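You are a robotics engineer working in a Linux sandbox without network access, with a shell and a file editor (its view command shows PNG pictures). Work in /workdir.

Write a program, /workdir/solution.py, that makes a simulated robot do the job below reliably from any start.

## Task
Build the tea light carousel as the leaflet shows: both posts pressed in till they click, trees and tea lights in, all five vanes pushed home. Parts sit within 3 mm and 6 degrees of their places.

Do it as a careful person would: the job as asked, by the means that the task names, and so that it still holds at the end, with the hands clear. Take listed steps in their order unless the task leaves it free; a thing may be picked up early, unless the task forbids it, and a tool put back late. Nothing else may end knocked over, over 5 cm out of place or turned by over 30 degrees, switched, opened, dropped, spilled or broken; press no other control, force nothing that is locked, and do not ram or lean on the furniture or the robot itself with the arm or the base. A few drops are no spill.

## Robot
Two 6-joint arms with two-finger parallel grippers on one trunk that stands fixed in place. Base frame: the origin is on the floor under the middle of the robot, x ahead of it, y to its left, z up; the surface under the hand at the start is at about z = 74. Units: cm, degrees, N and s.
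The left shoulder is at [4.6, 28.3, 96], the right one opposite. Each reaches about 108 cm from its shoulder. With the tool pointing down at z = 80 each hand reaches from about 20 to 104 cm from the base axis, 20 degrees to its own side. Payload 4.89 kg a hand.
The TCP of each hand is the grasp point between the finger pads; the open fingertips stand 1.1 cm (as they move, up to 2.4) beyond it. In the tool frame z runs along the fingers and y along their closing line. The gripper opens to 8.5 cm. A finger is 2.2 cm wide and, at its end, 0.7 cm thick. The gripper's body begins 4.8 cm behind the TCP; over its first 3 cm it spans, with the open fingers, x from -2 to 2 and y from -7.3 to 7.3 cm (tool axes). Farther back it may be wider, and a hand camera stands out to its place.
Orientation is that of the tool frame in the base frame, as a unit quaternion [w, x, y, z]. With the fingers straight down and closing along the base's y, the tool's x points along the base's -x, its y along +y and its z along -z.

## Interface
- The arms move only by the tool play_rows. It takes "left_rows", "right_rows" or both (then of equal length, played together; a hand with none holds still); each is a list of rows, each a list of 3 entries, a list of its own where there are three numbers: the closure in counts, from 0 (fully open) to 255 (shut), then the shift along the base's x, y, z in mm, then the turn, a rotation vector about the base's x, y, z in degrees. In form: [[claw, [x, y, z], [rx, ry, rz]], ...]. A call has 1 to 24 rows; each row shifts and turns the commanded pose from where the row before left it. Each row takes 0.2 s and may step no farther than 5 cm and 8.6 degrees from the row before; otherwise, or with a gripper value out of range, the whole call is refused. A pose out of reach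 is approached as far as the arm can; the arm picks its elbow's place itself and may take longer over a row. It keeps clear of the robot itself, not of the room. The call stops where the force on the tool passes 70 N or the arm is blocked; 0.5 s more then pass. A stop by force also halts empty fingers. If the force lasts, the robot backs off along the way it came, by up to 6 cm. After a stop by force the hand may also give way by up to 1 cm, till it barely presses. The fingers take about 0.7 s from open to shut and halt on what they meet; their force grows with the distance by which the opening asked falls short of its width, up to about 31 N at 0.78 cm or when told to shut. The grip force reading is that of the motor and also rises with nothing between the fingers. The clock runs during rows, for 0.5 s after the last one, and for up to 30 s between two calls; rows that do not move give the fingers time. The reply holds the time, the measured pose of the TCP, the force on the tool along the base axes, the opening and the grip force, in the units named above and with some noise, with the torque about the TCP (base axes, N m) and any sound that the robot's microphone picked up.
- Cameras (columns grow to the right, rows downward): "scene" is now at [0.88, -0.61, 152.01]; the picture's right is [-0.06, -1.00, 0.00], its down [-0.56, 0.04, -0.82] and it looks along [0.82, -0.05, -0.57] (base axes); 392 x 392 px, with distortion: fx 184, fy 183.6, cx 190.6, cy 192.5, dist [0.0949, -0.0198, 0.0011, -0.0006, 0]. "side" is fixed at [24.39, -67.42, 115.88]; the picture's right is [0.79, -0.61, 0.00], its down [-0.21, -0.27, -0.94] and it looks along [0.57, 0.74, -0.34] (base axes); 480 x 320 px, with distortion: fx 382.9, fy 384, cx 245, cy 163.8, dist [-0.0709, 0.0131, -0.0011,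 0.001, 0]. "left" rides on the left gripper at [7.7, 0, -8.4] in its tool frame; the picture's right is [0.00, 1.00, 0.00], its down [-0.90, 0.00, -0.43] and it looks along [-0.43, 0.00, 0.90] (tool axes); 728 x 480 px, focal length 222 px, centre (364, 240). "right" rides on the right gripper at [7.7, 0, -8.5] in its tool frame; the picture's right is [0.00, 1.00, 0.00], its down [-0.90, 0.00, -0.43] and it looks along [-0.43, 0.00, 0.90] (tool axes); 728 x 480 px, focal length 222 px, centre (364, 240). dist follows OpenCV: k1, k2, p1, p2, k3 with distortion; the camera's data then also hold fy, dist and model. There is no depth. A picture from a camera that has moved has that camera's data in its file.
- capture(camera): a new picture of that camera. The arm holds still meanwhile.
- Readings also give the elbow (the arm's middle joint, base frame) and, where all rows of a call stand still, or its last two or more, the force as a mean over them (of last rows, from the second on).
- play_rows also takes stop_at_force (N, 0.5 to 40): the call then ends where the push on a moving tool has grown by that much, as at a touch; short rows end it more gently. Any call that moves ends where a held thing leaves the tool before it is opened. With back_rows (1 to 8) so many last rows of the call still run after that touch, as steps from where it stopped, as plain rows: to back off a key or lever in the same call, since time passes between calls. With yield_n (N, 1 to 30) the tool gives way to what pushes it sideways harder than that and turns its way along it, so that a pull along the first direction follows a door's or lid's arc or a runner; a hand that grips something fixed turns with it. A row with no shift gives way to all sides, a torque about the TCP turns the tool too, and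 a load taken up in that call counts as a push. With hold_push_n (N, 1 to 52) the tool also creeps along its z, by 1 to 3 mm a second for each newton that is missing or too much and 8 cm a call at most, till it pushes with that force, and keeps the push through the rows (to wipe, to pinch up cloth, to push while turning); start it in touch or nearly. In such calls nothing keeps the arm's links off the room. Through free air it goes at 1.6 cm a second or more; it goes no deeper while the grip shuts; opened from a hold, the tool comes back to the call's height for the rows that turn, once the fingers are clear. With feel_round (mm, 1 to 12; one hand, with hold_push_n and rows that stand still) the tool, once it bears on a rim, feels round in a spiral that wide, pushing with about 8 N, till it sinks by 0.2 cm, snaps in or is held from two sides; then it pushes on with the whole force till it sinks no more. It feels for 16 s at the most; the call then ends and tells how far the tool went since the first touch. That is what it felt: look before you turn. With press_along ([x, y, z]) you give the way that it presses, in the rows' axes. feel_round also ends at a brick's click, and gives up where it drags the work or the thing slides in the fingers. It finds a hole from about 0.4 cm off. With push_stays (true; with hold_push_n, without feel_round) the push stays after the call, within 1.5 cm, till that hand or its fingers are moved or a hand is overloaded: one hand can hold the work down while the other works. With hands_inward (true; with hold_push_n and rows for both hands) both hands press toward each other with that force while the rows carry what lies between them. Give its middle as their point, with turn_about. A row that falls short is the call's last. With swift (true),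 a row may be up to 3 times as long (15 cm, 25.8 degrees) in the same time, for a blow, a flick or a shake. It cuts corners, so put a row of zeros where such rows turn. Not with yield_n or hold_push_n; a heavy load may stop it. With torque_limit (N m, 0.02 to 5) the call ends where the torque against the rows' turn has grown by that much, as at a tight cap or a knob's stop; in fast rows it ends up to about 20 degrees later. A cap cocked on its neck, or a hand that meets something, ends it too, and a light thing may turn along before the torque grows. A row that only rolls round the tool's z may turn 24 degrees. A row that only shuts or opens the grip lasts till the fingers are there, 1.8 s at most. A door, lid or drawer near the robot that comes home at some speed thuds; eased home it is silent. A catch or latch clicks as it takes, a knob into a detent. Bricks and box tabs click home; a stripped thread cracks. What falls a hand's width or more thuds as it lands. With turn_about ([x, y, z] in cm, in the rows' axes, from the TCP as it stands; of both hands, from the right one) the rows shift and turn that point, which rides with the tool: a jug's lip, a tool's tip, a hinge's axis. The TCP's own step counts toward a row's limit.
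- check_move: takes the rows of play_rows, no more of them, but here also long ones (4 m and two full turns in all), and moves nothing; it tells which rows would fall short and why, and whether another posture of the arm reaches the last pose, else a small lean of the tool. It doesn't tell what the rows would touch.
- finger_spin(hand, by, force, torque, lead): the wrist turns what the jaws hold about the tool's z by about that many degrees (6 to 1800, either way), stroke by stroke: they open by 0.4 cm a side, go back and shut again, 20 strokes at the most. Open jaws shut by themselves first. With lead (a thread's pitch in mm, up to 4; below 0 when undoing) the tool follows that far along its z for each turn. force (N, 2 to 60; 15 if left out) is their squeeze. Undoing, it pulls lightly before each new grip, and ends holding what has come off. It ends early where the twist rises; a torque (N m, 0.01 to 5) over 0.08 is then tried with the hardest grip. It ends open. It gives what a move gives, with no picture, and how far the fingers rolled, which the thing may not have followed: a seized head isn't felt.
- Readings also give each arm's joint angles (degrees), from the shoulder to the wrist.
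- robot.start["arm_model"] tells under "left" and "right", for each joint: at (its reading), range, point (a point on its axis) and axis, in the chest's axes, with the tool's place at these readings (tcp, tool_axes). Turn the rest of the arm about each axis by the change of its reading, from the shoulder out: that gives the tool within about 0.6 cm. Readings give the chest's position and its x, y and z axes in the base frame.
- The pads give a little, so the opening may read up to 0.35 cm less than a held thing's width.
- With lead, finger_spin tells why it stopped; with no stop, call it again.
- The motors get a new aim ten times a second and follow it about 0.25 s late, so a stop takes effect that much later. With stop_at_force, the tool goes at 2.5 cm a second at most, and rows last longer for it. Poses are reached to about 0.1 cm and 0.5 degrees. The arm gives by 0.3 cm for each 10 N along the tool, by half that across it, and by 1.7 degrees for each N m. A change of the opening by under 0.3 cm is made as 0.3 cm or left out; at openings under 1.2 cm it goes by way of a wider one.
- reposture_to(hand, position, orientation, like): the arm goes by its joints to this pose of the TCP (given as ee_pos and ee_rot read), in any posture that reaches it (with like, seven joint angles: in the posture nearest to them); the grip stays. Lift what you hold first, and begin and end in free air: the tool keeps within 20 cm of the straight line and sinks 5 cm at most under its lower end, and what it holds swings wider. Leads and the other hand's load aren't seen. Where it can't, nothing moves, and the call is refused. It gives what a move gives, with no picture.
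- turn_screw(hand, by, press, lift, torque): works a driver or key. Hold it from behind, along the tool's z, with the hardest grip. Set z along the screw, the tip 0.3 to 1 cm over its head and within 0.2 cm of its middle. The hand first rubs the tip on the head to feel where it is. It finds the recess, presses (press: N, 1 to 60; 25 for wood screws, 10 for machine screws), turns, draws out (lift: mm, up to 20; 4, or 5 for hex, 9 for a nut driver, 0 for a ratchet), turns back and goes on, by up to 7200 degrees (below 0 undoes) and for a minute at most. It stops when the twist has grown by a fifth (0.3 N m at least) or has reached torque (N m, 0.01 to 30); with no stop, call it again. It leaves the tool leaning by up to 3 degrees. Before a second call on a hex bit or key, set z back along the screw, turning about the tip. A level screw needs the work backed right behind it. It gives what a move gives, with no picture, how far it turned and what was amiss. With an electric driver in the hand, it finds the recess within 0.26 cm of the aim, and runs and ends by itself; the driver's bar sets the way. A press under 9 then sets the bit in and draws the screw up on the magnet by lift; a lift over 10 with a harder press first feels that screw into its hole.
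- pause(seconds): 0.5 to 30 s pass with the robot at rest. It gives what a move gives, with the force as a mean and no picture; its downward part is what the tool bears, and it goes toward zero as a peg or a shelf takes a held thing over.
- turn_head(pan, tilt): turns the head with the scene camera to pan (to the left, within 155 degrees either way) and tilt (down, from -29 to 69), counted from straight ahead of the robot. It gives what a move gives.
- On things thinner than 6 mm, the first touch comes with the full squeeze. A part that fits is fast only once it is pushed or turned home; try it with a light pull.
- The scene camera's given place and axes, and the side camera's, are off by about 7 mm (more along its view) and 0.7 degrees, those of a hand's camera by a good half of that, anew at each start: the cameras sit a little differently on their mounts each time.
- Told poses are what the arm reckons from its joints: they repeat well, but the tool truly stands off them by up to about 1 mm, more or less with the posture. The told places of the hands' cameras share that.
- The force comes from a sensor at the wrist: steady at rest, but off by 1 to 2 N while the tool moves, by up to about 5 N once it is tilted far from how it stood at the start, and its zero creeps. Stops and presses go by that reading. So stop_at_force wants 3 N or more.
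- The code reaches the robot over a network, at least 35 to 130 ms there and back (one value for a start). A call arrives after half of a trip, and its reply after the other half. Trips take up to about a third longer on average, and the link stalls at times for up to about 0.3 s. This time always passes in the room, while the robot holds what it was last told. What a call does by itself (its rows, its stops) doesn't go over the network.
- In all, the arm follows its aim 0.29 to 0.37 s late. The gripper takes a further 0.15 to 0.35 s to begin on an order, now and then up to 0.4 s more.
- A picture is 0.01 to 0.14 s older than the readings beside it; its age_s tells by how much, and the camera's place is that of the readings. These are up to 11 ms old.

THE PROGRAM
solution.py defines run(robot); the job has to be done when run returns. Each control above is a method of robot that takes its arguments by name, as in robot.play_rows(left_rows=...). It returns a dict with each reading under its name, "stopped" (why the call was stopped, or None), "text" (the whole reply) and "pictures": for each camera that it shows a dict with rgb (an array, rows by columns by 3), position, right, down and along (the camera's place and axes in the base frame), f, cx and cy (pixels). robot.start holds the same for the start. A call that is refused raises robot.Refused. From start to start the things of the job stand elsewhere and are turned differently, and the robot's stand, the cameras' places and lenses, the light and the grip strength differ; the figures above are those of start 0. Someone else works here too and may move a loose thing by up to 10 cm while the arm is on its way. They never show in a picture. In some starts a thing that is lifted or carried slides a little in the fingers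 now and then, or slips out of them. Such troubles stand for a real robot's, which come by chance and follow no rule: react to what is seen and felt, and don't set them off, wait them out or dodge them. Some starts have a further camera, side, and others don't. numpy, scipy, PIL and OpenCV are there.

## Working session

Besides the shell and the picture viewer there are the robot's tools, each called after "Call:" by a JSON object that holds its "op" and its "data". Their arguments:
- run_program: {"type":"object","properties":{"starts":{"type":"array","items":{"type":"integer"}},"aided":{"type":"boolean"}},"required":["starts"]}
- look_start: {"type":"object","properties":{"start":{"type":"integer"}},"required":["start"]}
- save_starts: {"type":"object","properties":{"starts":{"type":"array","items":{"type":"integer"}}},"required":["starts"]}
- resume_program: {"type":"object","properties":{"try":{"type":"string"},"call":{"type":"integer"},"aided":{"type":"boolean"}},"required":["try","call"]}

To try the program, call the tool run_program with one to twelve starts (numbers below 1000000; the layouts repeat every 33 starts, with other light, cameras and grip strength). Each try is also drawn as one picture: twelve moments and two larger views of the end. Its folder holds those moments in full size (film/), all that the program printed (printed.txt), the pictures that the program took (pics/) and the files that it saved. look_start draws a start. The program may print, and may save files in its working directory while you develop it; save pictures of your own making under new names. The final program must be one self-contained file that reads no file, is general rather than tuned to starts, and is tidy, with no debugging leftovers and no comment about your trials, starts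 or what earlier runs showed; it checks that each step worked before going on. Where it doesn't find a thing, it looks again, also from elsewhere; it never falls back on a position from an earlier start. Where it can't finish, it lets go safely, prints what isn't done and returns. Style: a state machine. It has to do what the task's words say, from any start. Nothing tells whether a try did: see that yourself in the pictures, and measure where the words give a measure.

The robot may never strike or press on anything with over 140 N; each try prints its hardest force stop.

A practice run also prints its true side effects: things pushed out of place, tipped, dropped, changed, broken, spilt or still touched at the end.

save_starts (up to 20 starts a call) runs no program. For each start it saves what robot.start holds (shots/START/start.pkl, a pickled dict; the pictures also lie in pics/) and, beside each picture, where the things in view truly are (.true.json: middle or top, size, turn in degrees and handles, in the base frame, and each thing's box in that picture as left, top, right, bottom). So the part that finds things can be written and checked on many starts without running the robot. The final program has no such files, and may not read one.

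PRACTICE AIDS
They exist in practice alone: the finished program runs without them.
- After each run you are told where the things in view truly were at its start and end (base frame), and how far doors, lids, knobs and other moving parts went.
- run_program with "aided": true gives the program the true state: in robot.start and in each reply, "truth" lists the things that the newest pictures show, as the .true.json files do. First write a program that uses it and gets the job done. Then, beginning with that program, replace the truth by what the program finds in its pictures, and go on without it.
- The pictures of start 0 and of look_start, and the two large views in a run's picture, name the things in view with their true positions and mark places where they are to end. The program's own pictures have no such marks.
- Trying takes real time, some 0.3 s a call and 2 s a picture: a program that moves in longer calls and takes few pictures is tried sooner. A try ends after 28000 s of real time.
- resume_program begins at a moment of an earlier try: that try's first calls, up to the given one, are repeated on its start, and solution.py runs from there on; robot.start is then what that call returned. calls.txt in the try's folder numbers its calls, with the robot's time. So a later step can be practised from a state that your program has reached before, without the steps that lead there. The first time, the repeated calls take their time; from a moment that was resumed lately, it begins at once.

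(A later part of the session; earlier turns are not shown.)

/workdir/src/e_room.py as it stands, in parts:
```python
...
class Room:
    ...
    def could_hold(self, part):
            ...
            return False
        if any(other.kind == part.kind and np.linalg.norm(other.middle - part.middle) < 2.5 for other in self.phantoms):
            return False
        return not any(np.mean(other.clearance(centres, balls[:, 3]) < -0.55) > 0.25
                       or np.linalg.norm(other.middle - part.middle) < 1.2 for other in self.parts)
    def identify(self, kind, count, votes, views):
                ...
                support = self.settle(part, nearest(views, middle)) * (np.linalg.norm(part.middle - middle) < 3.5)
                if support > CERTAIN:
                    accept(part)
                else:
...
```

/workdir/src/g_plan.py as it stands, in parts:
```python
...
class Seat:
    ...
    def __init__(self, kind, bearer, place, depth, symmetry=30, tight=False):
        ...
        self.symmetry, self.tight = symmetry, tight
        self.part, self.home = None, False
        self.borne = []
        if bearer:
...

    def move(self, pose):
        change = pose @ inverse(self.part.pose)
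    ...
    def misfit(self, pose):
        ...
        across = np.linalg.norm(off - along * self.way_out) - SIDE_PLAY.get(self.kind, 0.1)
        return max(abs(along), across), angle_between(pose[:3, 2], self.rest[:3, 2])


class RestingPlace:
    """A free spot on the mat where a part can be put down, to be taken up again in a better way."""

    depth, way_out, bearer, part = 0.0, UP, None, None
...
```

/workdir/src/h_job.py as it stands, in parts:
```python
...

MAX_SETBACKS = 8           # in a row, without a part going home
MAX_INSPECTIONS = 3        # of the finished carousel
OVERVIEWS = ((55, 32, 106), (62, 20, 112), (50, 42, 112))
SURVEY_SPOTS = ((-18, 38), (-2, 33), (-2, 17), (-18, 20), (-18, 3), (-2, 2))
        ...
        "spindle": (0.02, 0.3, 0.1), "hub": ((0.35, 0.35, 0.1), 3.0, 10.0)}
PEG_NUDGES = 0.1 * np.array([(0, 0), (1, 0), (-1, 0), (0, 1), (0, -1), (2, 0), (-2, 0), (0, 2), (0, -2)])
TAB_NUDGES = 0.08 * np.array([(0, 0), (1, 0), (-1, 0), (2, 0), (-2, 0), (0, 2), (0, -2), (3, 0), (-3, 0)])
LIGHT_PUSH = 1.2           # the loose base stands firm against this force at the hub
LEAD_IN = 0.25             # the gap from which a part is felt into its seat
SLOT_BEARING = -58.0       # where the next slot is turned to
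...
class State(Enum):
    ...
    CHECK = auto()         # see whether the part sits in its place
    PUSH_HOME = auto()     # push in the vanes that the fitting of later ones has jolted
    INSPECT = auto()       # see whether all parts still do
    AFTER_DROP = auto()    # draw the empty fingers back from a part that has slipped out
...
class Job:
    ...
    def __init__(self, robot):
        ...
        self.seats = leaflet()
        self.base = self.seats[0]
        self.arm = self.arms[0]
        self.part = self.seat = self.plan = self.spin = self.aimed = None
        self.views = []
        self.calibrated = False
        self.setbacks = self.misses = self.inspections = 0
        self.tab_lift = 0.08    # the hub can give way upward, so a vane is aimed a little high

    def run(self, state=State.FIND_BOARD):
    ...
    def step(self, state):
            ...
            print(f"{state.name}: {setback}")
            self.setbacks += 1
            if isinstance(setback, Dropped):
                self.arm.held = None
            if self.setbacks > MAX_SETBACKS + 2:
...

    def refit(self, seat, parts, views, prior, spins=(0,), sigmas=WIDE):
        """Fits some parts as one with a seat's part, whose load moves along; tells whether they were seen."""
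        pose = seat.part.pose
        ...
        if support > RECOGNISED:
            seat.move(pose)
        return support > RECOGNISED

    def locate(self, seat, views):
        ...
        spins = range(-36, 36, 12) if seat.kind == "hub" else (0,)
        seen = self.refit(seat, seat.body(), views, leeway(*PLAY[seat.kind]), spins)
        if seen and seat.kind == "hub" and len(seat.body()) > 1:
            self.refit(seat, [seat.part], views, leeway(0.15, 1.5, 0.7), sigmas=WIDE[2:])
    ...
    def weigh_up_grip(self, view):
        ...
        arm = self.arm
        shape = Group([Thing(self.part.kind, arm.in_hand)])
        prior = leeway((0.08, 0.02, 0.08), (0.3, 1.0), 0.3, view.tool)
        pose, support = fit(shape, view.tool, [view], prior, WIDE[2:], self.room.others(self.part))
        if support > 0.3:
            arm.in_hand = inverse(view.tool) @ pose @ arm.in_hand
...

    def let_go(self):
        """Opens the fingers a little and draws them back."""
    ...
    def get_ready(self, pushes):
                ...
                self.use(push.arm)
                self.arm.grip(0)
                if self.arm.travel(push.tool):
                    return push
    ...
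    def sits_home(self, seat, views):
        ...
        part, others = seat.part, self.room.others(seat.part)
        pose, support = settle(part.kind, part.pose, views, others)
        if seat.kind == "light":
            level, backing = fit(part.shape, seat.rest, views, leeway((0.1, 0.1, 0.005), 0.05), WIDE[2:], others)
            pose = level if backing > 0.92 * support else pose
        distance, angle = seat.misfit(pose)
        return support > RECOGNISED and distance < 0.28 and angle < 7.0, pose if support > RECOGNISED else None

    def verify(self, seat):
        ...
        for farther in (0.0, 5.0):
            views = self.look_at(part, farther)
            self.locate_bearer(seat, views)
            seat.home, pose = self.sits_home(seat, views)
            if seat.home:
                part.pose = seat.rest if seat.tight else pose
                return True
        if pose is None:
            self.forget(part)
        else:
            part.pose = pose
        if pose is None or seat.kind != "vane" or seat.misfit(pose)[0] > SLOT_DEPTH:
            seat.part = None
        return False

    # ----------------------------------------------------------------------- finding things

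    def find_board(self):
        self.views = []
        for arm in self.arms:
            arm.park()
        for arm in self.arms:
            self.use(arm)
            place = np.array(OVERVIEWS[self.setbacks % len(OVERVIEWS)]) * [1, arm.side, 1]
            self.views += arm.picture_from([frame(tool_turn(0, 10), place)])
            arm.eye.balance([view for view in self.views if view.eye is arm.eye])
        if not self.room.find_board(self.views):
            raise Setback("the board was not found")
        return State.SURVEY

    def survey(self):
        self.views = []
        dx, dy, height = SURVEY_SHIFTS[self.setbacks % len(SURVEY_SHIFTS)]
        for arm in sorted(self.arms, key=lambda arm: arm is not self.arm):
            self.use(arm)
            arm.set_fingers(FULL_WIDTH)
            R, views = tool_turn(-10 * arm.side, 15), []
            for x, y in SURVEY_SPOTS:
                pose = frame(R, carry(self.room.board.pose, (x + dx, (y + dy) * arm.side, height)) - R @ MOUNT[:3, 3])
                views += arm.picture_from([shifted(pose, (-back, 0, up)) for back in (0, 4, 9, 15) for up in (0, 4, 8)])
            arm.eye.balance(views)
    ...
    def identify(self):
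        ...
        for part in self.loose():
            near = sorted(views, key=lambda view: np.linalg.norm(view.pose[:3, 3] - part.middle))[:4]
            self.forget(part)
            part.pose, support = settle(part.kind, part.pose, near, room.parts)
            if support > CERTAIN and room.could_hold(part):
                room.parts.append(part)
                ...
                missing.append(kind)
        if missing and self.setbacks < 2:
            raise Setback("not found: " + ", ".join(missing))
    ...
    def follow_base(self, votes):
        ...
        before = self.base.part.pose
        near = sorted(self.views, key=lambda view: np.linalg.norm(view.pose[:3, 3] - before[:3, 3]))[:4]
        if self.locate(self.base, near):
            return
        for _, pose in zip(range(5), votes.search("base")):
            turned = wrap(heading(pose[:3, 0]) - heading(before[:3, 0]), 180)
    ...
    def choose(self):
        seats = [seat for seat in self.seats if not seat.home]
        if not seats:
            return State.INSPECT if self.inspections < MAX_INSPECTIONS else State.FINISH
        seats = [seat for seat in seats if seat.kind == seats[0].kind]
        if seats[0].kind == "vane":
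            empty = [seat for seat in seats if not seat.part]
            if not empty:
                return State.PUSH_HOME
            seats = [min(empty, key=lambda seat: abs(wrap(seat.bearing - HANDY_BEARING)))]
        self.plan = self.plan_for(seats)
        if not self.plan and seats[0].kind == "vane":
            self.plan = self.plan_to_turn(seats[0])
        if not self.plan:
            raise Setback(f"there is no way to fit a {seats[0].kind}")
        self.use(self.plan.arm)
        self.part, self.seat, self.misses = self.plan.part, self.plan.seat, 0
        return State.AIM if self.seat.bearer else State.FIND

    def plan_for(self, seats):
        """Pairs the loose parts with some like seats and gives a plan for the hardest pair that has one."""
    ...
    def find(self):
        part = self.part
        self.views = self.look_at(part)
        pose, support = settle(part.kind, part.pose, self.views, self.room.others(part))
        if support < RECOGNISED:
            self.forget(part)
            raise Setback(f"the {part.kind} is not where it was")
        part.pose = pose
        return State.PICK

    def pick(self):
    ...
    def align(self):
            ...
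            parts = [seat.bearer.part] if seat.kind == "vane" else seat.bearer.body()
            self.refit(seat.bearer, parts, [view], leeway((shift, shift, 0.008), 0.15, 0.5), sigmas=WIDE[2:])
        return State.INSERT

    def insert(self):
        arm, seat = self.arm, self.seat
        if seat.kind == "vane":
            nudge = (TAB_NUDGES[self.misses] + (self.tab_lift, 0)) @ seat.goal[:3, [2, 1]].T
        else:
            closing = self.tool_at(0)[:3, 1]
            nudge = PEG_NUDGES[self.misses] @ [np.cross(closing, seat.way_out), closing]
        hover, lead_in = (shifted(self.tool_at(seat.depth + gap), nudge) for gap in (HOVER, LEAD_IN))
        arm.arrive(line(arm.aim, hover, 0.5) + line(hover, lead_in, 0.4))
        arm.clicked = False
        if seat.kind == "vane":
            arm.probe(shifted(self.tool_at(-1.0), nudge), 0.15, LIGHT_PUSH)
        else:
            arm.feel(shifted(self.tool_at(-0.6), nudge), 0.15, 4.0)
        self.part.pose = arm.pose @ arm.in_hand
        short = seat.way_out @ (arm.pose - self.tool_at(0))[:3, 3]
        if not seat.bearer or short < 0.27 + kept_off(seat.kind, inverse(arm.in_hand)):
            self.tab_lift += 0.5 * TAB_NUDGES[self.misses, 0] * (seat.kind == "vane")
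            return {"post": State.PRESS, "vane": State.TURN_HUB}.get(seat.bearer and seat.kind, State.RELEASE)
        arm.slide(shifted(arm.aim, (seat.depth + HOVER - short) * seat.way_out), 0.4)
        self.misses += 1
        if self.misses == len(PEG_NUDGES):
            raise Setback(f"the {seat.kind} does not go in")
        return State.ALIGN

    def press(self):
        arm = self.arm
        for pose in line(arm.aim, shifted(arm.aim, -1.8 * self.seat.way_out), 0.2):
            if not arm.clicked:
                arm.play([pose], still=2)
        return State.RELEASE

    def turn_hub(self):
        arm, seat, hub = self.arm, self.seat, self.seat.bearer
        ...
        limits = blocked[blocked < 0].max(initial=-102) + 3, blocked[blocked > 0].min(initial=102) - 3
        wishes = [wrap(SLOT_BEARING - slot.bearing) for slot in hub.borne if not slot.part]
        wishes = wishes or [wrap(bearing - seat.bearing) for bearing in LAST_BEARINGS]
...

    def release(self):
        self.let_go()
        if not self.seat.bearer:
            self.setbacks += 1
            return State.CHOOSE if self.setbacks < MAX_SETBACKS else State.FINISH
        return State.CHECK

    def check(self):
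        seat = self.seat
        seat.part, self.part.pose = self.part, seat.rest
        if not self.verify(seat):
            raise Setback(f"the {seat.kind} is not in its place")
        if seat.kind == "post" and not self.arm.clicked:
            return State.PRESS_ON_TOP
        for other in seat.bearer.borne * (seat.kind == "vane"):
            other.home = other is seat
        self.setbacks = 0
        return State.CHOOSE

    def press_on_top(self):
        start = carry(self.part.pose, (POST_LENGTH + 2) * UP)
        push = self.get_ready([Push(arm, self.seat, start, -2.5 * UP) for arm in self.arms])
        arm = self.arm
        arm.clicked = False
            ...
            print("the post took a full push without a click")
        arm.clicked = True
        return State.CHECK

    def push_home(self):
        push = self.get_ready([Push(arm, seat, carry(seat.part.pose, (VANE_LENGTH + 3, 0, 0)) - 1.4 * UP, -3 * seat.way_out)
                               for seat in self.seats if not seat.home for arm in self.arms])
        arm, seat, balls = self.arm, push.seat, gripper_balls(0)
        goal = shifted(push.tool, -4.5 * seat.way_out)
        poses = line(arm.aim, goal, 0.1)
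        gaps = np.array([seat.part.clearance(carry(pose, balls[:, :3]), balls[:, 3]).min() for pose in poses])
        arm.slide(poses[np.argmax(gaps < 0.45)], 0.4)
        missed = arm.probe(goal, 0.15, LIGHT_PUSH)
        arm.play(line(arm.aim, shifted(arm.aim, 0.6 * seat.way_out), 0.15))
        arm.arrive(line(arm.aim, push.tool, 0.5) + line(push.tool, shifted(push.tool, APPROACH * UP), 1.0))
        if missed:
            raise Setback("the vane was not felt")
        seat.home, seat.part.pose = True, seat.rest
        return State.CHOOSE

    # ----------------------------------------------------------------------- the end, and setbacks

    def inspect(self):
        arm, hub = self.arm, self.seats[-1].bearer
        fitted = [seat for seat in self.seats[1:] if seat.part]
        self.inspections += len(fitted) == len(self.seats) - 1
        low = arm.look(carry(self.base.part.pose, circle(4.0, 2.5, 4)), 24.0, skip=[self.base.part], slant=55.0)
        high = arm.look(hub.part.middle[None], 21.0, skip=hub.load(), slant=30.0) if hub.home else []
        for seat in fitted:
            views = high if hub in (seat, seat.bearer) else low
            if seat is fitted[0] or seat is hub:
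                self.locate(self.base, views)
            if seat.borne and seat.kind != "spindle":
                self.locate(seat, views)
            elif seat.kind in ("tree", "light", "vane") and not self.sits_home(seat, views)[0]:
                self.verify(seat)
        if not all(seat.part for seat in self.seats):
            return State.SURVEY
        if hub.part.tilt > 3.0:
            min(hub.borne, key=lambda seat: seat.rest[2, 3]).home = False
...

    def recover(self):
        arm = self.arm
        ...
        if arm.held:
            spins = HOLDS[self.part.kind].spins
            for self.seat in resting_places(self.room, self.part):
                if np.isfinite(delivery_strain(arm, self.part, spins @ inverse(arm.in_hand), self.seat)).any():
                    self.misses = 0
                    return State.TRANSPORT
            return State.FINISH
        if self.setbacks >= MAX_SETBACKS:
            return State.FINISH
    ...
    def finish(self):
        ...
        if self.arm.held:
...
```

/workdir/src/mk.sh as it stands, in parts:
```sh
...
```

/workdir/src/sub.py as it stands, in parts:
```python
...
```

```bash
cd /workdir/src && cat > /tmp/p2.py <<'E'
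import sys; sys.path.insert(0,'/workdir/src')
from sub import sub
R='e_room.py'; H='h_job.py'; G='g_plan.py'; D='d_find.py'
sub(R,'''        if any(other.kind == part.kind and np.linalg.norm(other.middle - part.middle) < 2.5 for other in self.phantoms):
            return False
''','')
sub(R,'''                if support > CERTAIN:
                    accept(part)''','''                support *= 0.8 ** sum(other.kind == kind and np.linalg.norm(other.middle - middle) < 2.5 for other in self.phantoms)
                if support > CERTAIN:
                    accept(part)''')
sub(G,'''        self.part, self.home = None, False
        self.borne = []''','''        self.part, self.home, self.pushes = None, False, 0
        self.borne = []''')
sub(H,'''MAX_SETBACKS = 8           # in a row, without a part going home
MAX_INSPECTIONS = 3        # of the finished carousel
''','''MAX_SETBACKS = 10          # in a row, without a further part going home
MAX_PUSHES = 6             # on one vane
''')
sub(H,'''PEG_NUDGES = 0.1 * np.array([(0, 0), (1, 0), (-1, 0), (0, 1), (0, -1), (2, 0), (-2, 0), (0, 2), (0, -2)])
TAB_NUDGES = 0.08 * np.array([(0, 0), (1, 0), (-1, 0), (2, 0), (-2, 0), (0, 2), (0, -2), (3, 0), (-3, 0)])
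LIGHT_PUSH = 1.2           # the loose base stands firm against this force at the hub
''','''SLIPS = [frame(turn([0, angle, 0]), (x, 0, z)) for angle in (0, -10, 10) for x in (0, -0.6, 0.6) for z in (0, -0.6, 0.6)]
PEG_NUDGES = 0.13 * np.array(sorted(((i + j / 2, 0.87 * j) for i in range(-4, 5) for j in range(-3, 4)),
                                    key=lambda nudge: np.hypot(nudge[0] / 1.3, nudge[1]))[:23])
TAB_NUDGES = 0.08 * np.array([(lift, 0) for lift in (0, 1, -1, 2, 3, -2, 4)]
                             + [(lift, side) for lift in (0.5, 1.5, -0.5, 2.5, -1.5) for side in (2, -2)])
SHORTFALLS = {"tree": 0.45, "post": 0.45}    # a part that stops farther than this from its seat has missed it; else 0.3
LIGHT_PUSH = 1.2           # the loose base stands firm against this force at the hub
FIRM_PUSH = 2.0            # and just about against this one
''')
sub(H,'''    PUSH_HOME = auto()     # push in the vanes that the fitting of later ones has jolted
''','''    PUSH_HOME = auto()     # push in a vane that the fitting of later ones has jolted
    GAUGE = auto()         # measure how far the vanes stand out of their slots
''')
sub(H,'''        self.setbacks = self.misses = self.inspections = 0
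''','''        self.setbacks = self.misses = self.record = 0
''')
sub(H,'''    def refit(self, seat, parts, views, prior, spins=(0,), sigmas=WIDE):
        """Fits some parts as one with a seat's part, whose load moves along; tells whether they were seen."""''','''    def refit(self, seat, parts, views, prior, spins=(0,), sigmas=WIDE):
        """Fits some parts as one with a seat's part, whose load moves along; gives the share of their edges that are seen."""''')
sub(H,'''            seat.move(pose)
        return support > RECOGNISED
''','''            seat.move(pose)
        return support
''')
sub(H,'''        seen = self.refit(seat, seat.body(), views, leeway(*PLAY[seat.kind]), spins)
''','''        seen = self.refit(seat, seat.body(), views, leeway(*PLAY[seat.kind]), spins) > RECOGNISED
''')
sub(H,'''        shape = Group([Thing(self.part.kind, arm.in_hand)])
        prior = leeway((0.08, 0.02, 0.08), (0.3, 1.0), 0.3, view.tool)
        pose, support = fit(shape, view.tool, [view], prior, WIDE[2:], self.room.others(self.part))
        if support > 0.3:''','''        shape, others = Group([Thing(self.part.kind, arm.in_hand)]), self.room.others(self.part)
        pose, support = fit(shape, view.tool, [view], leeway((0.08, 0.02, 0.08), (0.3, 1.0), 0.3, view.tool), WIDE[2:], others)
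        if support < CERTAIN + 0.05:
            prior = leeway((0.3, 0.02, 0.3), (1.0, 6.0), 1.0, view.tool)
            slipped, backing = best_fit(shape, view.tool @ SLIPS, [view], prior, WIDE[1:], others)
            if backing > max(support + 0.12, RECOGNISED):
                pose, support = slipped, backing
        if support > 0.3:''')
sub(H,'''    def let_go(self):''','''    def shortfall(self):
        """How far the held part still is from its seat."""
        arm, seat = self.arm, self.seat
        self.part.pose, goal = arm.pose @ arm.in_hand, seat.goal
        if seat.kind == "tree" and seat.bearer:    # the turntable tips under a tree that has missed its hole
            turntable = seat.bearer.part
            goal = fit(turntable.shape, turntable.pose, [arm.picture()], leeway(0.05, 4.0), WIDE[1:], self.room.others(turntable))[0] @ seat.place
        return seat.way_out @ (self.part.pose - goal)[:3, 3]

    def let_go(self):''')
sub(H,'''        pose, support = settle(part.kind, part.pose, views, others)
        if seat.kind == "light":
            level, backing = fit(part.shape, seat.rest, views, leeway((0.1, 0.1, 0.005), 0.05), WIDE[2:], others)
            pose = level if backing > 0.92 * support else pose
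        distance, angle = seat.misfit(pose)
        return support > RECOGNISED and distance < 0.28 and angle < 7.0, pose if support > RECOGNISED else None
''','''        play = leeway((0.1, 0.1, 0.005), 0.05) if seat.kind == "light" else leeway(0.06, 1.5)
        pose, support = fit(part.shape, seat.rest, views, play, WIDE[2:], others)
        if not seat.home or support < 0.5:
            elsewhere, backing = settle(part.kind, part.pose, views, others)
            if backing > support + 0.07:
                pose, support = elsewhere, backing
        return support > RECOGNISED and seat.holds(pose), pose if support > RECOGNISED else None
''')
sub(G,'''        return max(abs(along), across), angle_between(pose[:3, 2], self.rest[:3, 2])
''','''        return max(abs(along), across), angle_between(pose[:3, 2], self.rest[:3, 2])

    def holds(self, pose):
        distance, angle = self.misfit(pose)
        return distance < 0.28 and angle < 7.0
''')
sub(H,'''            views = self.look_at(part, farther)
            self.locate_bearer(seat, views)
            seat.home, pose = self.sits_home(seat, views)
            if seat.home:
                part.pose = seat.rest if seat.tight else pose
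                return True
        if pose is None:''','''            self.views = self.look_at(part, farther)
            self.locate_bearer(seat, self.views)
            home, pose = self.sits_home(seat, self.views)
            if home:
                seat.home, part.pose = True, seat.rest if seat.tight else pose
                return True
        seat.home = False
        if pose is None:''')
sub(H,'''            seat.part = None
        return False
''','''            seat.part = None
        return False

    def gauge_vanes(self, views):
        """Notes which of the fitted vanes stand out of their slots."""
        hub = self.hub.part
        slots = [seat for seat in self.hub.borne if seat.part]
        for _ in range(2):
            for vane in (seat.part for seat in slots):
                prior = leeway((0.3, 0.1, 0.1), (2.0, 1.5), 1.0, vane.pose)
                vane.pose = fit(vane.shape, vane.pose, views, prior, WIDE[2:], self.room.others(vane))[0]
            hub.pose = fit(hub.shape, hub.pose, views, leeway(0.15, 0.5, 0.7), WIDE[2:], self.room.others(hub))[0]
        for seat in slots:
            allowed = min(0.11 + 0.04 * seat.pushes, 0.23) if len(slots) == len(self.hub.borne) else 0.23
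            seat.home = seat.way_out @ (seat.part.pose - seat.goal)[:3, 3] < allowed

    def view_vanes(self):
        """Takes pictures from above, and sees by them how the hub and its vanes sit."""
        views = self.arm.look(self.hub.part.middle[None], 21.0, skip=self.hub.load(), slant=30.0)
        self.locate(self.base, views)
        if not self.locate(self.hub, views):
            self.verify(self.hub)
        doubtful = [seat for seat in self.hub.borne if seat.part and self.sits_home(seat, views)[1] is None]
        if not doubtful:
            self.gauge_vanes(views)
        for seat in doubtful:
            self.verify(seat)
''')
sub(H,'''        self.base = self.seats[0]
''','''        self.base, self.hub = self.seats[0], self.seats[-1].bearer
''')
sub(H,'''            near = sorted(views, key=lambda view: np.linalg.norm(view.pose[:3, 3] - part.middle))[:4]
            self.forget(part)
            part.pose, support = settle(part.kind, part.pose, near, room.parts)
            if support > CERTAIN and room.could_hold(part):''','''            self.forget(part)
            if room.settle(part, nearest(views, part.middle)) > CERTAIN and room.could_hold(part):''')
sub(H,'''        if missing and self.setbacks < 2:''','''        for seat in self.seats:
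            if not seat.part and seat.bearer.part and seat.kind != "post":
                seat.part = next((part for part in self.loose(seat.kind) if seat.holds(part.pose)), None)
                seat.home = bool(seat.part)
        if missing and self.setbacks < 2:''')
sub(H,'''        near = sorted(self.views, key=lambda view: np.linalg.norm(view.pose[:3, 3] - before[:3, 3]))[:4]
        if self.locate(self.base, near):
            return''','''        if self.locate(self.base, nearest(self.views, before[:3, 3])):
            return''')
sub(H,'''            if self.locate(self.base, near):
                return
        self.base.move(before)''','''            if self.locate(self.base, nearest(self.views, pose[:3, 3])):
                return
        self.base.move(before)''')
sub(H,'''        if not seats:
            return State.INSPECT if self.inspections < MAX_INSPECTIONS else State.FINISH
        seats = [seat for seat in seats if seat.kind == seats[0].kind]
        if seats[0].kind == "vane":
            empty = [seat for seat in seats if not seat.part]
            if not empty:
                return State.PUSH_HOME
            seats = [min(empty, key=lambda seat: abs(wrap(seat.bearing - HANDY_BEARING)))]
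        self.plan = self.plan_for(seats)
        if not self.plan and seats[0].kind == "vane":
            self.plan = self.plan_to_turn(seats[0])
        if not self.plan:
            raise Setback(f"there is no way to fit a {seats[0].kind}")
''','''        if not seats:
            return State.INSPECT
        if self.setbacks >= MAX_SETBACKS or min(seat.pushes for seat in seats) >= MAX_PUSHES:
            return State.FINISH
        seat = seats[0]
        if seat.kind != "vane":
            self.plan = self.plan_for([other for other in seats if other.kind == seat.kind])
        else:
            seat = self.seat = min(seats, key=lambda seat: (seat.pushes >= MAX_PUSHES, not seat.part, abs(wrap(seat.bearing - HANDY_BEARING))))
            seat.pushes += bool(seat.part)
            if seat.part and seat.pushes % 3:
                return State.PUSH_HOME
            self.plan = cheapest(Plan(arm, seat.part, seat) for arm in self.arms) if seat.part else self.plan_for([seat])
            if not self.plan and abs(wrap(SLOT_BEARING - seat.bearing)) > 20:
                self.plan = self.plan_to_turn(seat)
        if not self.plan:
            raise Setback(f"there is no way to fit a {seat.kind}")
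''')
sub(H,'''        self.views = self.look_at(part)
        pose, support = settle(part.kind, part.pose, self.views, self.room.others(part))
        if support < RECOGNISED:
            self.forget(part)
            raise Setback(f"the {part.kind} is not where it was")
        part.pose = pose
        return State.PICK
''','''        expected = Thing(part.kind, part.pose)
        for farther in (0.0, 4.0):
            self.views = self.look_at(part, farther)
            support = self.room.settle(part, self.views)
            if support > 0.58:
                return State.PICK
            if support < 0.35:
                break
        self.forget(part)
        self.room.phantoms.append(expected)
        raise Setback(f"the {part.kind} is not where it was")
''')
sub(H,'''            self.setbacks += 1
            return State.CHOOSE if self.setbacks < MAX_SETBACKS else State.FINISH
        part.pose = plan.pose''','''            self.setbacks += 1
            return State.CHOOSE
        part.pose = plan.pose''')
sub(H,'''        arm.grip(0)
        if abs(arm.width - hold.width + 0.05) > 0.4:''','''        arm.grip(hold.closed)
        if not hold.least < arm.width < hold.width + 0.35:''')
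sub(H,'''            self.refit(seat.bearer, parts, [view], leeway((shift, shift, 0.008), 0.15, 0.5), sigmas=WIDE[2:])
''','''            if self.refit(seat.bearer, parts, [view], leeway((shift, shift, 0.008), 0.15, 0.5), sigmas=WIDE[2:]) < 0.3:
                raise Setback(f"the {seat.bearer.kind} is not where it was")
''')
s=open(H).read(); a=s.index('    def insert(self):'); b=s.index('    def press(self):')
s=s[:a]+'''    def insert(self):
        arm, seat = self.arm, self.seat
        if seat.kind == "vane":
            nudges = (TAB_NUDGES + (self.tab_lift, 0)) @ seat.goal[:3, [2, 1]].T
        else:
            closing = self.tool_at(0)[:3, 1]
            nudges = PEG_NUDGES @ [np.cross(closing, seat.way_out), closing]
        hover, lead_in, beyond = (shifted(self.tool_at(gap), nudges[self.misses]) for gap in (seat.depth + HOVER, seat.depth + LEAD_IN, -1.2))
        arm.clicked = False
        if arm.arrive(line(arm.aim, hover, 0.5) + line(hover, lead_in, 0.4), touch=4.0):
            if seat.kind == "vane":
                arm.probe(beyond, 0.15, LIGHT_PUSH)
            else:
                arm.feel(beyond, 0.15, 4.0)
        short, allowed = self.shortfall(), SHORTFALLS.get(seat.kind, 0.3)
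        if allowed < short < seat.depth - 0.25 and seat.kind not in ("tree", "vane"):
            arm.feel(beyond, 0.15, 9.0)
            short = self.shortfall()
        if not seat.bearer:
            return State.RELEASE
        if short < allowed:
            if seat.kind == "vane":
                self.tab_lift += TAB_NUDGES[self.misses, 0] / 2
            return {"post": State.PRESS, "vane": State.TURN_HUB}.get(seat.kind, State.RELEASE)
        if short > seat.depth + 0.2:    # the part stands farther out of the fingers than it seemed to
            arm.in_hand = inverse(arm.pose) @ shifted(self.part.pose, (seat.depth - short) * seat.way_out)
        arm.slide(shifted(arm.aim, (max(seat.depth - short, 0) + HOVER) * seat.way_out), 0.4)
        self.misses += 1
        if self.misses == len(nudges):
            raise Setback(f"the {seat.kind} does not go in")
        return State.ALIGN

'''+s[b:]
a=s.index('    def release(self):'); b=s.index('    def press_on_top(self):')
s=s[:a]+'''    def release(self):
        self.let_go()
        if not self.seat.bearer:
            self.setbacks += 1
            return State.CHOOSE
        return State.CHECK

    def check(self):
        seat = self.seat
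        seat.part, self.part.pose = self.part, seat.rest
        seat.home = seat.kind == "post" and self.arm.clicked
        if not seat.home and not self.verify(seat):
            raise Setback(f"the {seat.kind} is not in its place")
        if seat.kind == "post" and not self.arm.clicked:
            return State.PRESS_ON_TOP
        if seat.kind == "vane":
            self.gauge_vanes(self.views)
        fitted = len(self.base.load())
        self.setbacks = 0 if fitted > self.record else self.setbacks + 1
        self.record = max(self.record, fitted)
        return State.CHOOSE

'''+s[b:]
a=s.index('    def push_home(self):'); b=s.index('    def recover(self):')
s=s[:a]+'''    def push_home(self):
        seat, balls = self.seat, gripper_balls(0)
        start = carry(seat.part.pose, (VANE_LENGTH + 3, 0, 0))
        push = self.get_ready([Push(arm, seat, start, -3 * seat.way_out) for arm in self.arms])
        arm, goal = self.arm, shifted(push.tool, -4.0 * seat.way_out - 0.4 * seat.way_out)
        poses = line(arm.aim, goal, 0.1)
        gaps = np.array([seat.part.clearance(carry(pose, balls[:, :3]), balls[:, 3]).min() for pose in poses])
        arm.slide(poses[np.argmax(gaps < 0.45)], 0.4)
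        arm.probe(goal, 0.1, FIRM_PUSH)
        arm.play(line(arm.aim, shifted(arm.aim, 0.6 * seat.way_out), 0.15))
        arm.arrive(line(arm.aim, push.tool, 0.5) + line(push.tool, shifted(push.tool, APPROACH * UP), 1.0))
        return State.GAUGE

    def gauge(self):
        self.view_vanes()
        return State.CHOOSE if all(seat.part for seat in self.seats[:-5]) and len(self.base.load()) == self.record else State.SURVEY

    # ----------------------------------------------------------------------- the end, and setbacks

    def inspect(self):
        views = self.arm.look(carry(self.base.part.pose, circle(4.0, 2.5, 4)), 24.0, skip=[self.base.part], slant=55.0)
        if not self.locate(self.base, views):
            return State.SURVEY
        for seat in self.seats:
            if seat.part and seat.kind == "turntable":
                self.locate(seat, views)
            elif seat.part and seat.kind in ("tree", "light") and not self.sits_home(seat, views)[0]:
                self.verify(seat)
        if self.hub.part:
            self.view_vanes()
        if not all(seat.part for seat in self.seats):
            return State.SURVEY
        return State.FINISH if all(seat.home for seat in self.seats) else State.CHOOSE

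'''+s[b:]
open(H,'w').write(s)
sub(H,'''        if self.arm.held:
            self.arm.feel(shifted(self.arm.aim, -25 * UP), 0.3, 4.0)
            self.let_go()
        self.arm.park()''','''        arm = self.arm
        if arm.held:
            middle = carry(arm.aim @ arm.in_hand, arm.held.centre)
            any(arm.travel(shifted(arm.aim, spot + 12 * UP - middle)) for spot in roomy_spots(self.room, arm.held))
            arm.feel(shifted(arm.aim, -25 * UP), 0.3, 4.0)
            self.let_go()
        arm.park()''')
E
python3 /tmp/p2.py && bash mk.sh
```

```text
2268 ../solution.py
```

```bash
cd /workdir/src && cat > /tmp/p3.py <<'E'
import sys; sys.path.insert(0,'/workdir/src')
from sub import sub
R='e_room.py'; H='h_job.py'; G='g_plan.py'; D='d_find.py'
s=open(H).read(); a=s.index('    def gauge_vanes(self'); b=s.index('    # ----------------------------------------------------------------------- finding things')
s=s[:a]+'''    def gauge_vanes(self):
        """Looks at the hub from above, and notes which of the fitted vanes stand out of their slots."""
        hub, others = self.hub.part, self.room.others
        views = self.arm.look(hub.middle[None], 21.0, skip=self.hub.load(), slant=30.0)
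        self.locate(self.base, views)
        if not self.locate(self.hub, views) and not self.verify(self.hub):
            return
        supports = {seat: 0.0 for seat in self.hub.borne if seat.part}
        for _ in range(2):
            for seat in supports:
                guesses = [shifted(seat.rest, out * seat.way_out) for out in (0.0, 0.5, 1.0)]
                prior = leeway((0.3, 0.1, 0.1), (2.0, 1.5), 1.0, seat.rest)
                seat.part.pose, supports[seat] = best_fit(seat.part.shape, guesses, views, prior, WIDE[2:], others(seat.part))
            hub.pose = fit(hub.shape, hub.pose, views, leeway(0.15, 0.5, 0.7), WIDE[2:], others(hub))[0]
        for seat, support in supports.items():
            seat.home = support > 0.55 and seat.way_out @ (seat.part.pose - seat.goal)[:3, 3] < min(0.11 + 0.04 * seat.pushes, 0.23)
        for seat, support in supports.items():
            if support <= 0.55:
                self.verify(seat)

'''+s[b:]
open(H,'w').write(s)
sub(H,'''            self.views = self.look_at(part, farther)
            self.locate_bearer(seat, self.views)
            home, pose = self.sits_home(seat, self.views)''','''            views = self.look_at(part, farther)
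            self.locate_bearer(seat, views)
            home, pose = self.sits_home(seat, views)''')
sub(H,'''            seat.part = None
        return False
''','''            seat.vacate()
        return False
''')
sub(G,'''    def move(self, pose):''','''    def vacate(self):
        self.part, self.home, self.pushes = None, False, 0
        for seat in self.borne:
            seat.vacate()

    def move(self, pose):''')
sub(H,'''        if seat.kind == "post" and not self.arm.clicked:
            return State.PRESS_ON_TOP
        if seat.kind == "vane":
            self.gauge_vanes(self.views)
''','''        if seat.kind == "post" and not self.arm.clicked and not seat.pushes:
            return State.PRESS_ON_TOP
''')
sub(H,'''        arm.clicked = True
        return State.CHECK''','''        self.seat.pushes += 1
        return State.CHECK''')
sub(H,'''        self.view_vanes()
        return State.CHOOSE if all(seat.part for seat in self.seats[:-5]) and len(self.base.load()) == self.record else State.SURVEY
''','''        self.gauge_vanes()
        return State.FINISH if all(seat.home for seat in self.seats) else State.CHOOSE
''')
sub(H,'''            self.view_vanes()
''','''            self.gauge_vanes()
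''')
sub(H,"-4.0 * seat.way_out - 0.4 * seat.way_out","-4.4 * seat.way_out")
sub(H,"for slot in hub.borne if not slot.part]","for slot in hub.borne if not slot.home]")
sub(H,'''            any(arm.travel(shifted(arm.aim, spot + 12 * UP - middle)) for spot in roomy_spots(self.room, arm.held))
''','''            for spot in roomy_spots(self.room, arm.held):
                if arm.travel(shifted(arm.aim, spot + 12 * UP - middle)):
                    break
''')
sub(H,'''            spins = HOLDS[self.part.kind].spins
            for self.seat in resting_places(self.room, self.part):
                if np.isfinite(delivery_strain(arm, self.part, spins @ inverse(arm.in_hand), self.seat)).any():
                    self.misses = 0
                    return State.TRANSPORT
            return State.FINISH
''','''            grasps = HOLDS[self.part.kind].spins @ inverse(arm.in_hand)
            places = [place for place in resting_places(self.room, self.part) if np.isfinite(delivery_strain(arm, self.part, grasps, place)).any()]
            if not places:
                return State.FINISH
            self.seat, self.misses = places[(self.setbacks - 1) % len(places)], 0
            return State.TRANSPORT
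''')
E
python3 /tmp/p3.py && bash mk.sh; for s in 0 23 99; do python3 t_rad.py 36 $s | tail -4; done; cat t_push.py
```

```text
2268 ../solution.py
2139 ALIGN t4 3:7.75/-0.5 289:5.34/-0.5
2149 ALIGN t4 1:7.83/-0.3 289:5.41/-0.4
2177 CHECK t5 286:5.45/-0.5 359:5.36/-0.6
2181 AIM t5 286:5.45/-0.5 359:5.36/-0.6
782 INSPE t1 71:5.37/-0.1 142:5.70/-0.3 215:5.45/-0.3 287:5.42/-0.2 359:5.38/-0.1
790 INSPE t1 71:5.37/-0.1 142:5.70/-0.3 215:5.45/-0.3 287:5.42/-0.2 359:5.38/-0.1
775 INSPE t1 71:5.37/-0.1 142:5.70/-0.3 215:5.45/-0.3 287:5.42/-0.2 359:5.38/-0.1
795 INSPE t1 71:5.37/-0.1 142:5.70/-0.3 215:5.45/-0.3 287:5.42/-0.2 359:5.38/-0.1
729 INSPE t1 72:5.70/-0.1 144:5.41/-0.1 216:5.61/-0.3 287:5.42/-0.3 359:5.35/-0.2
733 INSPE t1 72:5.70/-0.1 144:5.41/-0.1 216:5.61/-0.3 287:5.42/-0.3 359:5.35/-0.2
737 INSPE t1 72:5.70/-0.1 144:5.41/-0.1 216:5.61/-0.3 287:5.42/-0.3 359:5.35/-0.2
741 INSPE t1 72:5.70/-0.1 144:5.41/-0.1 216:5.61/-0.3 287:5.42/-0.3 359:5.35/-0.2
src=open('/workdir/src/t_plan.py').read()
exec(src[:src.index('def desc')])
for s in range(32):
    room,arms=world(s); seats=leaflet(); seats[0].part=room.parts[0]; room.parts=room.parts[:1]
    for x in seats[1:]:
        x.part=Thing(x.kind,x.rest); room.parts.append(x.part)
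    out='%d %s'%(s,room.parts[0].pose[:2,3].round(0))
    if room.parts[0].pose[0,3]<85.5 and abs(room.parts[0].pose[1,3])<8: print(out,end='; '); continue
    hub=seats[-1].bearer; hub.move(hub.part.pose@yawed(-90-seats[-1].bearing))
    for x in seats[-5:]:
        P=[Push(a,x,carry(x.part.pose,(VANE_LENGTH+3,0,0))-1.4*UP,-3*x.way_out) for a in arms]; p=min(P,key=lambda p:p.cost)
        out+=' | %.0f %s %.1f p%.0f a%.0f'%(x.bearing,p.arm.hand[0],p.cost,angle_between(p.tool[:3,2],-UP),angle_between(p.tool[:3,2],x.way_out)-90)
    print('\n'+out)
```

```bash
cd /workdir/src && sed -i 's/-1.4\*UP//' t_push.py && timeout 550 python3 t_push.py 2>&1 | grep -v '^$' | cut -c1-200 | tail -30; bash mk.sh 036_start99 599; cat >> ../solution.py <<'E'
E
cat x6.py >> ../solution.py; cat >> ../solution.py <<'E'
_ph = Job.push_home
def push_home(self):
    tr(self, 'before'); note('X pushing', self.hub.borne.index(self.seat), self.seat.bearing, [round(float(s.way_out @ (s.part.pose - s.goal)[:3, 3]), 2) for s in self.hub.borne if s.part])
    s = _ph(self); tr(self, 'after'); return s
Job.push_home = push_home
E
python3 - <<'E'
s=open('/workdir/solution.py').read()
s=s.replace("    j.arm = j.arms[d['arm']]","    for s in j.hub.borne: s.home = bool(s.part)\n    j.record = len(j.base.load())\n    j.arm = j.arms[d['arm']]")
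open('/workdir/solution.py','w').write(s)
s=open('/workdir/src/z_debug.py').read()
s=s.replace("    j.arm = j.arms[d['arm']]","    j.record = len(j.base.load())\n    j.arm = j.arms[d['arm']]")
open('/workdir/src/z_debug.py','w').write(s)
E
```

```text
0 [84.  0.]; 1 [84.  0.]; 2 [84.  0.]; 
3 [89. -5.] | -18 r 4.3 p30 a-20 | 54 l 1.3 p30 a-3 | 126 l 0.6 p0 a0 | -162 r 0.3 p0 a0 | -90 r 0.5 p20 a-0
4 [84. -5.]; 
5 [ 84. -10.] | -18 r 1.5 p30 a-6 | 54 l 0.9 p30 a-3 | 126 l 0.2 p0 a0 | -162 r 0.2 p0 a0 | -90 r 0.4 p0 a0
6 [89. -5.] | -18 r 4.3 p30 a-20 | 54 l 1.3 p30 a-3 | 126 l 0.6 p0 a0 | -162 r 0.2 p0 a0 | -90 r 0.5 p20 a-0
7 [84. 10.] | -18 l 3.8 p30 a-29 | 54 l 0.7 p20 a-2 | 126 l 0.1 p0 a0 | -162 l 0.1 p0 a0 | -90 r 0.5 p20 a-0
8 [84.  0.]; 9 [84.  0.]; 
10 [ 89. -10.] | -18 r 3.3 p30 a-20 | 54 l 1.9 p30 a-3 | 126 r 0.6 p10 a1 | -162 r 0.2 p0 a0 | -90 r 0.5 p20 a-0
11 [84.  5.]; 12 [84.  0.]; 13 [84.  0.]; 14 [84.  0.]; 
15 [89. -5.] | -18 r 4.3 p30 a-20 | 54 l 1.3 p30 a-3 | 126 l 0.6 p0 a0 | -162 r 0.2 p0 a0 | -90 r 0.5 p20 a-0
16 [84.  0.]; 17 [84.  0.]; 
18 [84. 10.] | -18 l 3.8 p30 a-29 | 54 l 0.8 p20 a-2 | 126 l 0.1 p0 a0 | -162 l 0.1 p0 a0 | -90 l 0.5 p30 a-0
19 [84.  5.]; 20 [84.  0.]; 21 [84.  5.]; 22 [84.  0.]; 
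23 [89. 10.] | -18 l inf p0 a0 | 54 l 0.9 p30 a-3 | 126 l 0.1 p0 a0 | -162 l 0.1 p0 a0 | -90 r 0.6 p30 a-0
24 [89. -5.] | -18 r 4.3 p30 a-20 | 54 l 1.3 p30 a-3 | 126 l 0.6 p0 a0 | -162 r 0.3 p0 a0 | -90 r 0.5 p20 a-0
25 [84.  0.]; 26 [84.  0.]; 27 [84.  5.]; 28 [84.  0.]; 29 [84.  0.]; 30 [84.  0.]; 31 [84.  0.]; 
2268 ../solution.py
```

Call:
{"op": "resume_program", "data": {"try": "036_start99", "call": 599, "aided": true}}

```text
start 99: the program ran to its end; ended at 1608 s after 186 calls; force stops 0; side effects: none; picture: runs/039_start99/film.png
truly, at the start (base frame, cm): carousel turntable middle [73.7, 25.9, 76.5], turned 100.0 degrees; wooden tree middle [78.0, 34.0, 77.5], turned 178.0 degrees; beeswax tea light middle [68.4, -19.0, 75.7], turned -90.0 degrees; wooden tree middle [82.0, 16.9, 77.5], turned 5.0 degrees; beeswax tea light middle [75.2, -38.1, 75.4], turned 61.0 degrees; carousel bridge middle [64.9, -6.7, 75.4], turned -107.0 degrees; carousel spindle middle [90.4, 26.0, 82.4], turned -90.0 degrees; carousel hub middle [79.6, -14.5, 75.9], turned -176.0 degrees; carousel vane middle [89.7, -17.5, 75.7], turned 0.0 degrees; carousel vane middle [89.7, -24.5, 75.7], turned 0.0 degrees; carousel vane middle [89.7, -31.5, 75.7], turned 0.0 degrees; carousel vane middle [78.7, -24.5, 75.7], turned 0.0 degrees; carousel vane middle [78.7, -31.5, 75.7], turned 0.0 degrees; carousel post middle [90.4, 33.0, 81.7], turned -90.0 degrees; carousel post middle [90.4, 19.0, 81.7], turned -90.0 degrees
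truly, at the end (base frame, cm): carousel turntable middle [83.9, 0.0, 78.6], turned 92.0 degrees; wooden tree middle [84.0, -2.8, 80.5], turned 144.0 degrees; beeswax tea light middle [90.7, -0.1, 77.7], turned -79.0 degrees; wooden tree middle [83.8, 2.9, 80.5], turned -5.0 degrees; beeswax tea light middle [76.8, 0.0, 77.7], turned 101.0 degrees; carousel bridge middle [83.8, 0.0, 88.4], turned -90.0 degrees; carousel spindle middle [83.8, -0.1, 86.2], turned -157.0 degrees; carousel hub middle [83.6, -0.2, 93.4], turned -112.0 degrees; carousel vane middle [82.4, 5.1, 93.2], turned 102.0 degrees; carousel vane middle [81.5, -5.1, 93.1], turned -114.0 degrees; carousel vane middle [88.2, 2.5, 93.3], turned 30.0 degrees; carousel vane middle [87.8, -3.9, 93.2], turned -43.0 degrees; carousel vane middle [78.2, 0.4, 93.1], turned 174.0 degrees; carousel post middle [83.8, 7.2, 82.4], turned -109.0 degrees; carousel post middle [83.8, -7.2, 82.4], turned -103.0 degrees
the carousel is built
calls 773 sim 1608 real 557
```

```bash
cd /workdir/src && grep -E "^X|^#|!!!" ../runs/039_start99/log.txt | cut -c1-170; awk '/PUSH_HOME/{c++} c==1' ../runs/039_start99/log.txt | grep "^    #" | cut -c1-90 | head -30
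```

```text
#600 CHOOSE sim0 real1
#600 INSPECT sim0 real1
#608 CHOOSE sim1241 real25
#608 PUSH_HOME sim1241 real25
X before [83.6  0.3 93.4] y-19 t2 5.38/0.0 5.57/-0.4 5.57/-0.5 5.52/-0.3 5.41/-0.2 [-0.76  1.07 -2.2 ]
X pushing 3 56.38183085677335 [0.1, 0.06, 0.02, 0.22, 0.11]
X after [83.6 -0.2 93.4] y-14 t2 5.41/-0.1 5.63/-0.1 5.63/-0.3 5.64/-0.4 5.41/-0.3 [-0.28  0.1  -0.22]
#628 GAUGE sim1288 real76
#633 CHOOSE sim1296 real89
#633 PUSH_HOME sim1296 real89
X before [83.6 -0.2 93.4] y-14 t2 5.41/-0.1 5.63/-0.1 5.63/-0.3 5.64/-0.4 5.41/-0.3 [-1.47  0.92 -1.04]
X pushing 0 -158.61409235042683 [0.24, 0.01, -0.02, 0.17, 0.23]
X after [83.8  0.1 93.4] y-14 t0 5.39/-0.2 5.64/-0.3 5.63/-0.3 5.54/-0.2 5.41/-0.2 [-0.13  0.26 -0.63]
#650 GAUGE sim1333 real138
#654 CHOOSE sim1339 real149
#654 PUSH_HOME sim1339 real149
X before [83.8  0.1 93.4] y-14 t0 5.39/-0.2 5.64/-0.3 5.63/-0.3 5.54/-0.2 5.41/-0.2 [-1.74  1.1  -1.05]
X pushing 0 -158.6177106519957 [0.21, 0.01, -0.01, 0.18, 0.22]
X after [84.   0.3 93.4] y-13 t2 5.49/-0.3 5.64/-0.4 5.55/-0.3 5.33/-0.1 5.52/-0.1 [ 0.2 -0.6 -0.9]
#671 GAUGE sim1375 real199
#676 CHOOSE sim1382 real211
#676 PUSH_HOME sim1382 real211
X before [84.   0.3 93.4] y-13 t2 5.49/-0.3 5.64/-0.4 5.55/-0.3 5.33/-0.1 5.52/-0.1 [-1.3   0.9  -0.95]
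X pushing 3 52.62759205449389 [-0.02, -0.01, -0.03, 0.26, 0.26]
X after [83.7 -0.2 93.4] y-13 t1 5.36/-0.2 5.66/-0.1 5.69/-0.2 5.39/-0.3 5.42/-0.3 [ 0.04  0.56 -0.41]
#693 GAUGE sim1419 real259
#697 CHOOSE sim1426 real275
#698 AIM sim1441 real286
#702 PICK sim1449 real298
#706 TURN_HUB sim1461 real310
#713 RELEASE sim1477 real369
#716 CHECK sim1481 real378
  !!! SETBACK in CHECK 1
#720 CHOOSE sim1487 real389
#720 PUSH_HOME sim1487 real389
X before [83.9  0.1 93.4] y-114 t0 5.37/-0.1 5.59/-0.3 5.64/-0.3 5.40/-0.2 5.45/-0.2 [-0.3   0.95 -1.37]
X pushing 3 -45.59522115324236 [-0.01, 0.0, -0.0, 0.19, 0.24]
X after [83.6  0.3 93.4] y-114 t1 5.37/-0.1 5.59/-0.1 5.69/-0.3 5.40/-0.3 5.44/-0.3 [-1.19  0.79 -2.04]
#735 GAUGE sim1522 real433
#739 CHOOSE sim1527 real445
#739 PUSH_HOME sim1527 real445
X before [83.6  0.3 93.4] y-114 t1 5.37/-0.1 5.59/-0.1 5.69/-0.3 5.40/-0.3 5.44/-0.3 [-0.06 -0.35 -0.15]
X pushing 4 27.173580968237804 [0.11, 0.1, -0.02, 0.15, 0.23]
X after [83.6 -0.2 93.4] y-112 t1 5.34/-0.3 5.60/-0.2 5.33/-0.1 5.44/-0.2 5.44/-0.3 [ 0.63 -0.09 -0.43]
#760 GAUGE sim1573 real514
#772 FINISH sim1599 real551
    #609 r 24 [43.88, -43.86, 103.93] [-0.1, 0.4, -1.4] w 8.46  
    #610 r 1 [43.89, -43.86, 103.93] [-0.1, 0.18, -1.37] w 8.46  
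    #611 r 3 [44.03, -44.03, 103.96] [0.1, 0.14, -1.06] w 8.46  
    #612 l 2 [43.96, 43.98, 103.94] [0.24, 0.48, -0.52] w 0.0  
    #613 l 17 [91.71, 11.51, 93.87] [0.26, 0.57, -0.12] w 0.0  
    #614 l 9 [90.31, 9.56, 94.09] [0.3, 0.4, 0.0] w 0.0  
    #615 l 3 [90.18, 9.48, 94.09] [0.57, 0.49, 0.03] w 0.0  
    #616 l 3 [90.17, 9.39, 94.08] [0.42, 0.49, 0.1] w 0.0  
    #617 l 3 [90.06, 9.29, 94.1] [0.44, 0.91, 0.08] w 0.0  
    #618 l 3 [90.06, 9.19, 94.09] [0.48, 1.11, 0.22] w 0.0  
    #619 l 3 [89.96, 9.1, 94.07] [0.64, 0.74, 0.27] w 0.0  
    #620 l 3 [89.96, 9.1, 94.07] [0.6, 0.63, 0.28] w 0.0  
    #621 l 3 [89.87, 9.02, 94.07] [0.37, 0.52, 0.02] w 0.0  
    #622 l 3 [89.85, 8.95, 94.08] [0.26, 0.69, 0.1] w 0.0  
    #623 l 3 [89.74, 8.82, 94.07] [-0.02, 0.91, -0.49] w 0.0  
    #624 l 3 [89.73, 8.76, 94.09] [0.53, 1.29, -0.18] w 0.0  
    #625 l 3 [89.65, 8.72, 94.09] [1.1, 2.29, 0.16] w 0.0  
    #626 l 3 [89.58, 8.7, 94.1] [1.53, 3.02, 0.26] w 0.0  
    #627 l 4 [89.9, 9.07, 94.01] [0.1, 0.6, 0.1] w 0.0  
    #628 l 13 [91.74, 11.42, 97.9] [-0.28, 0.1, -0.22] w 0.0  
```

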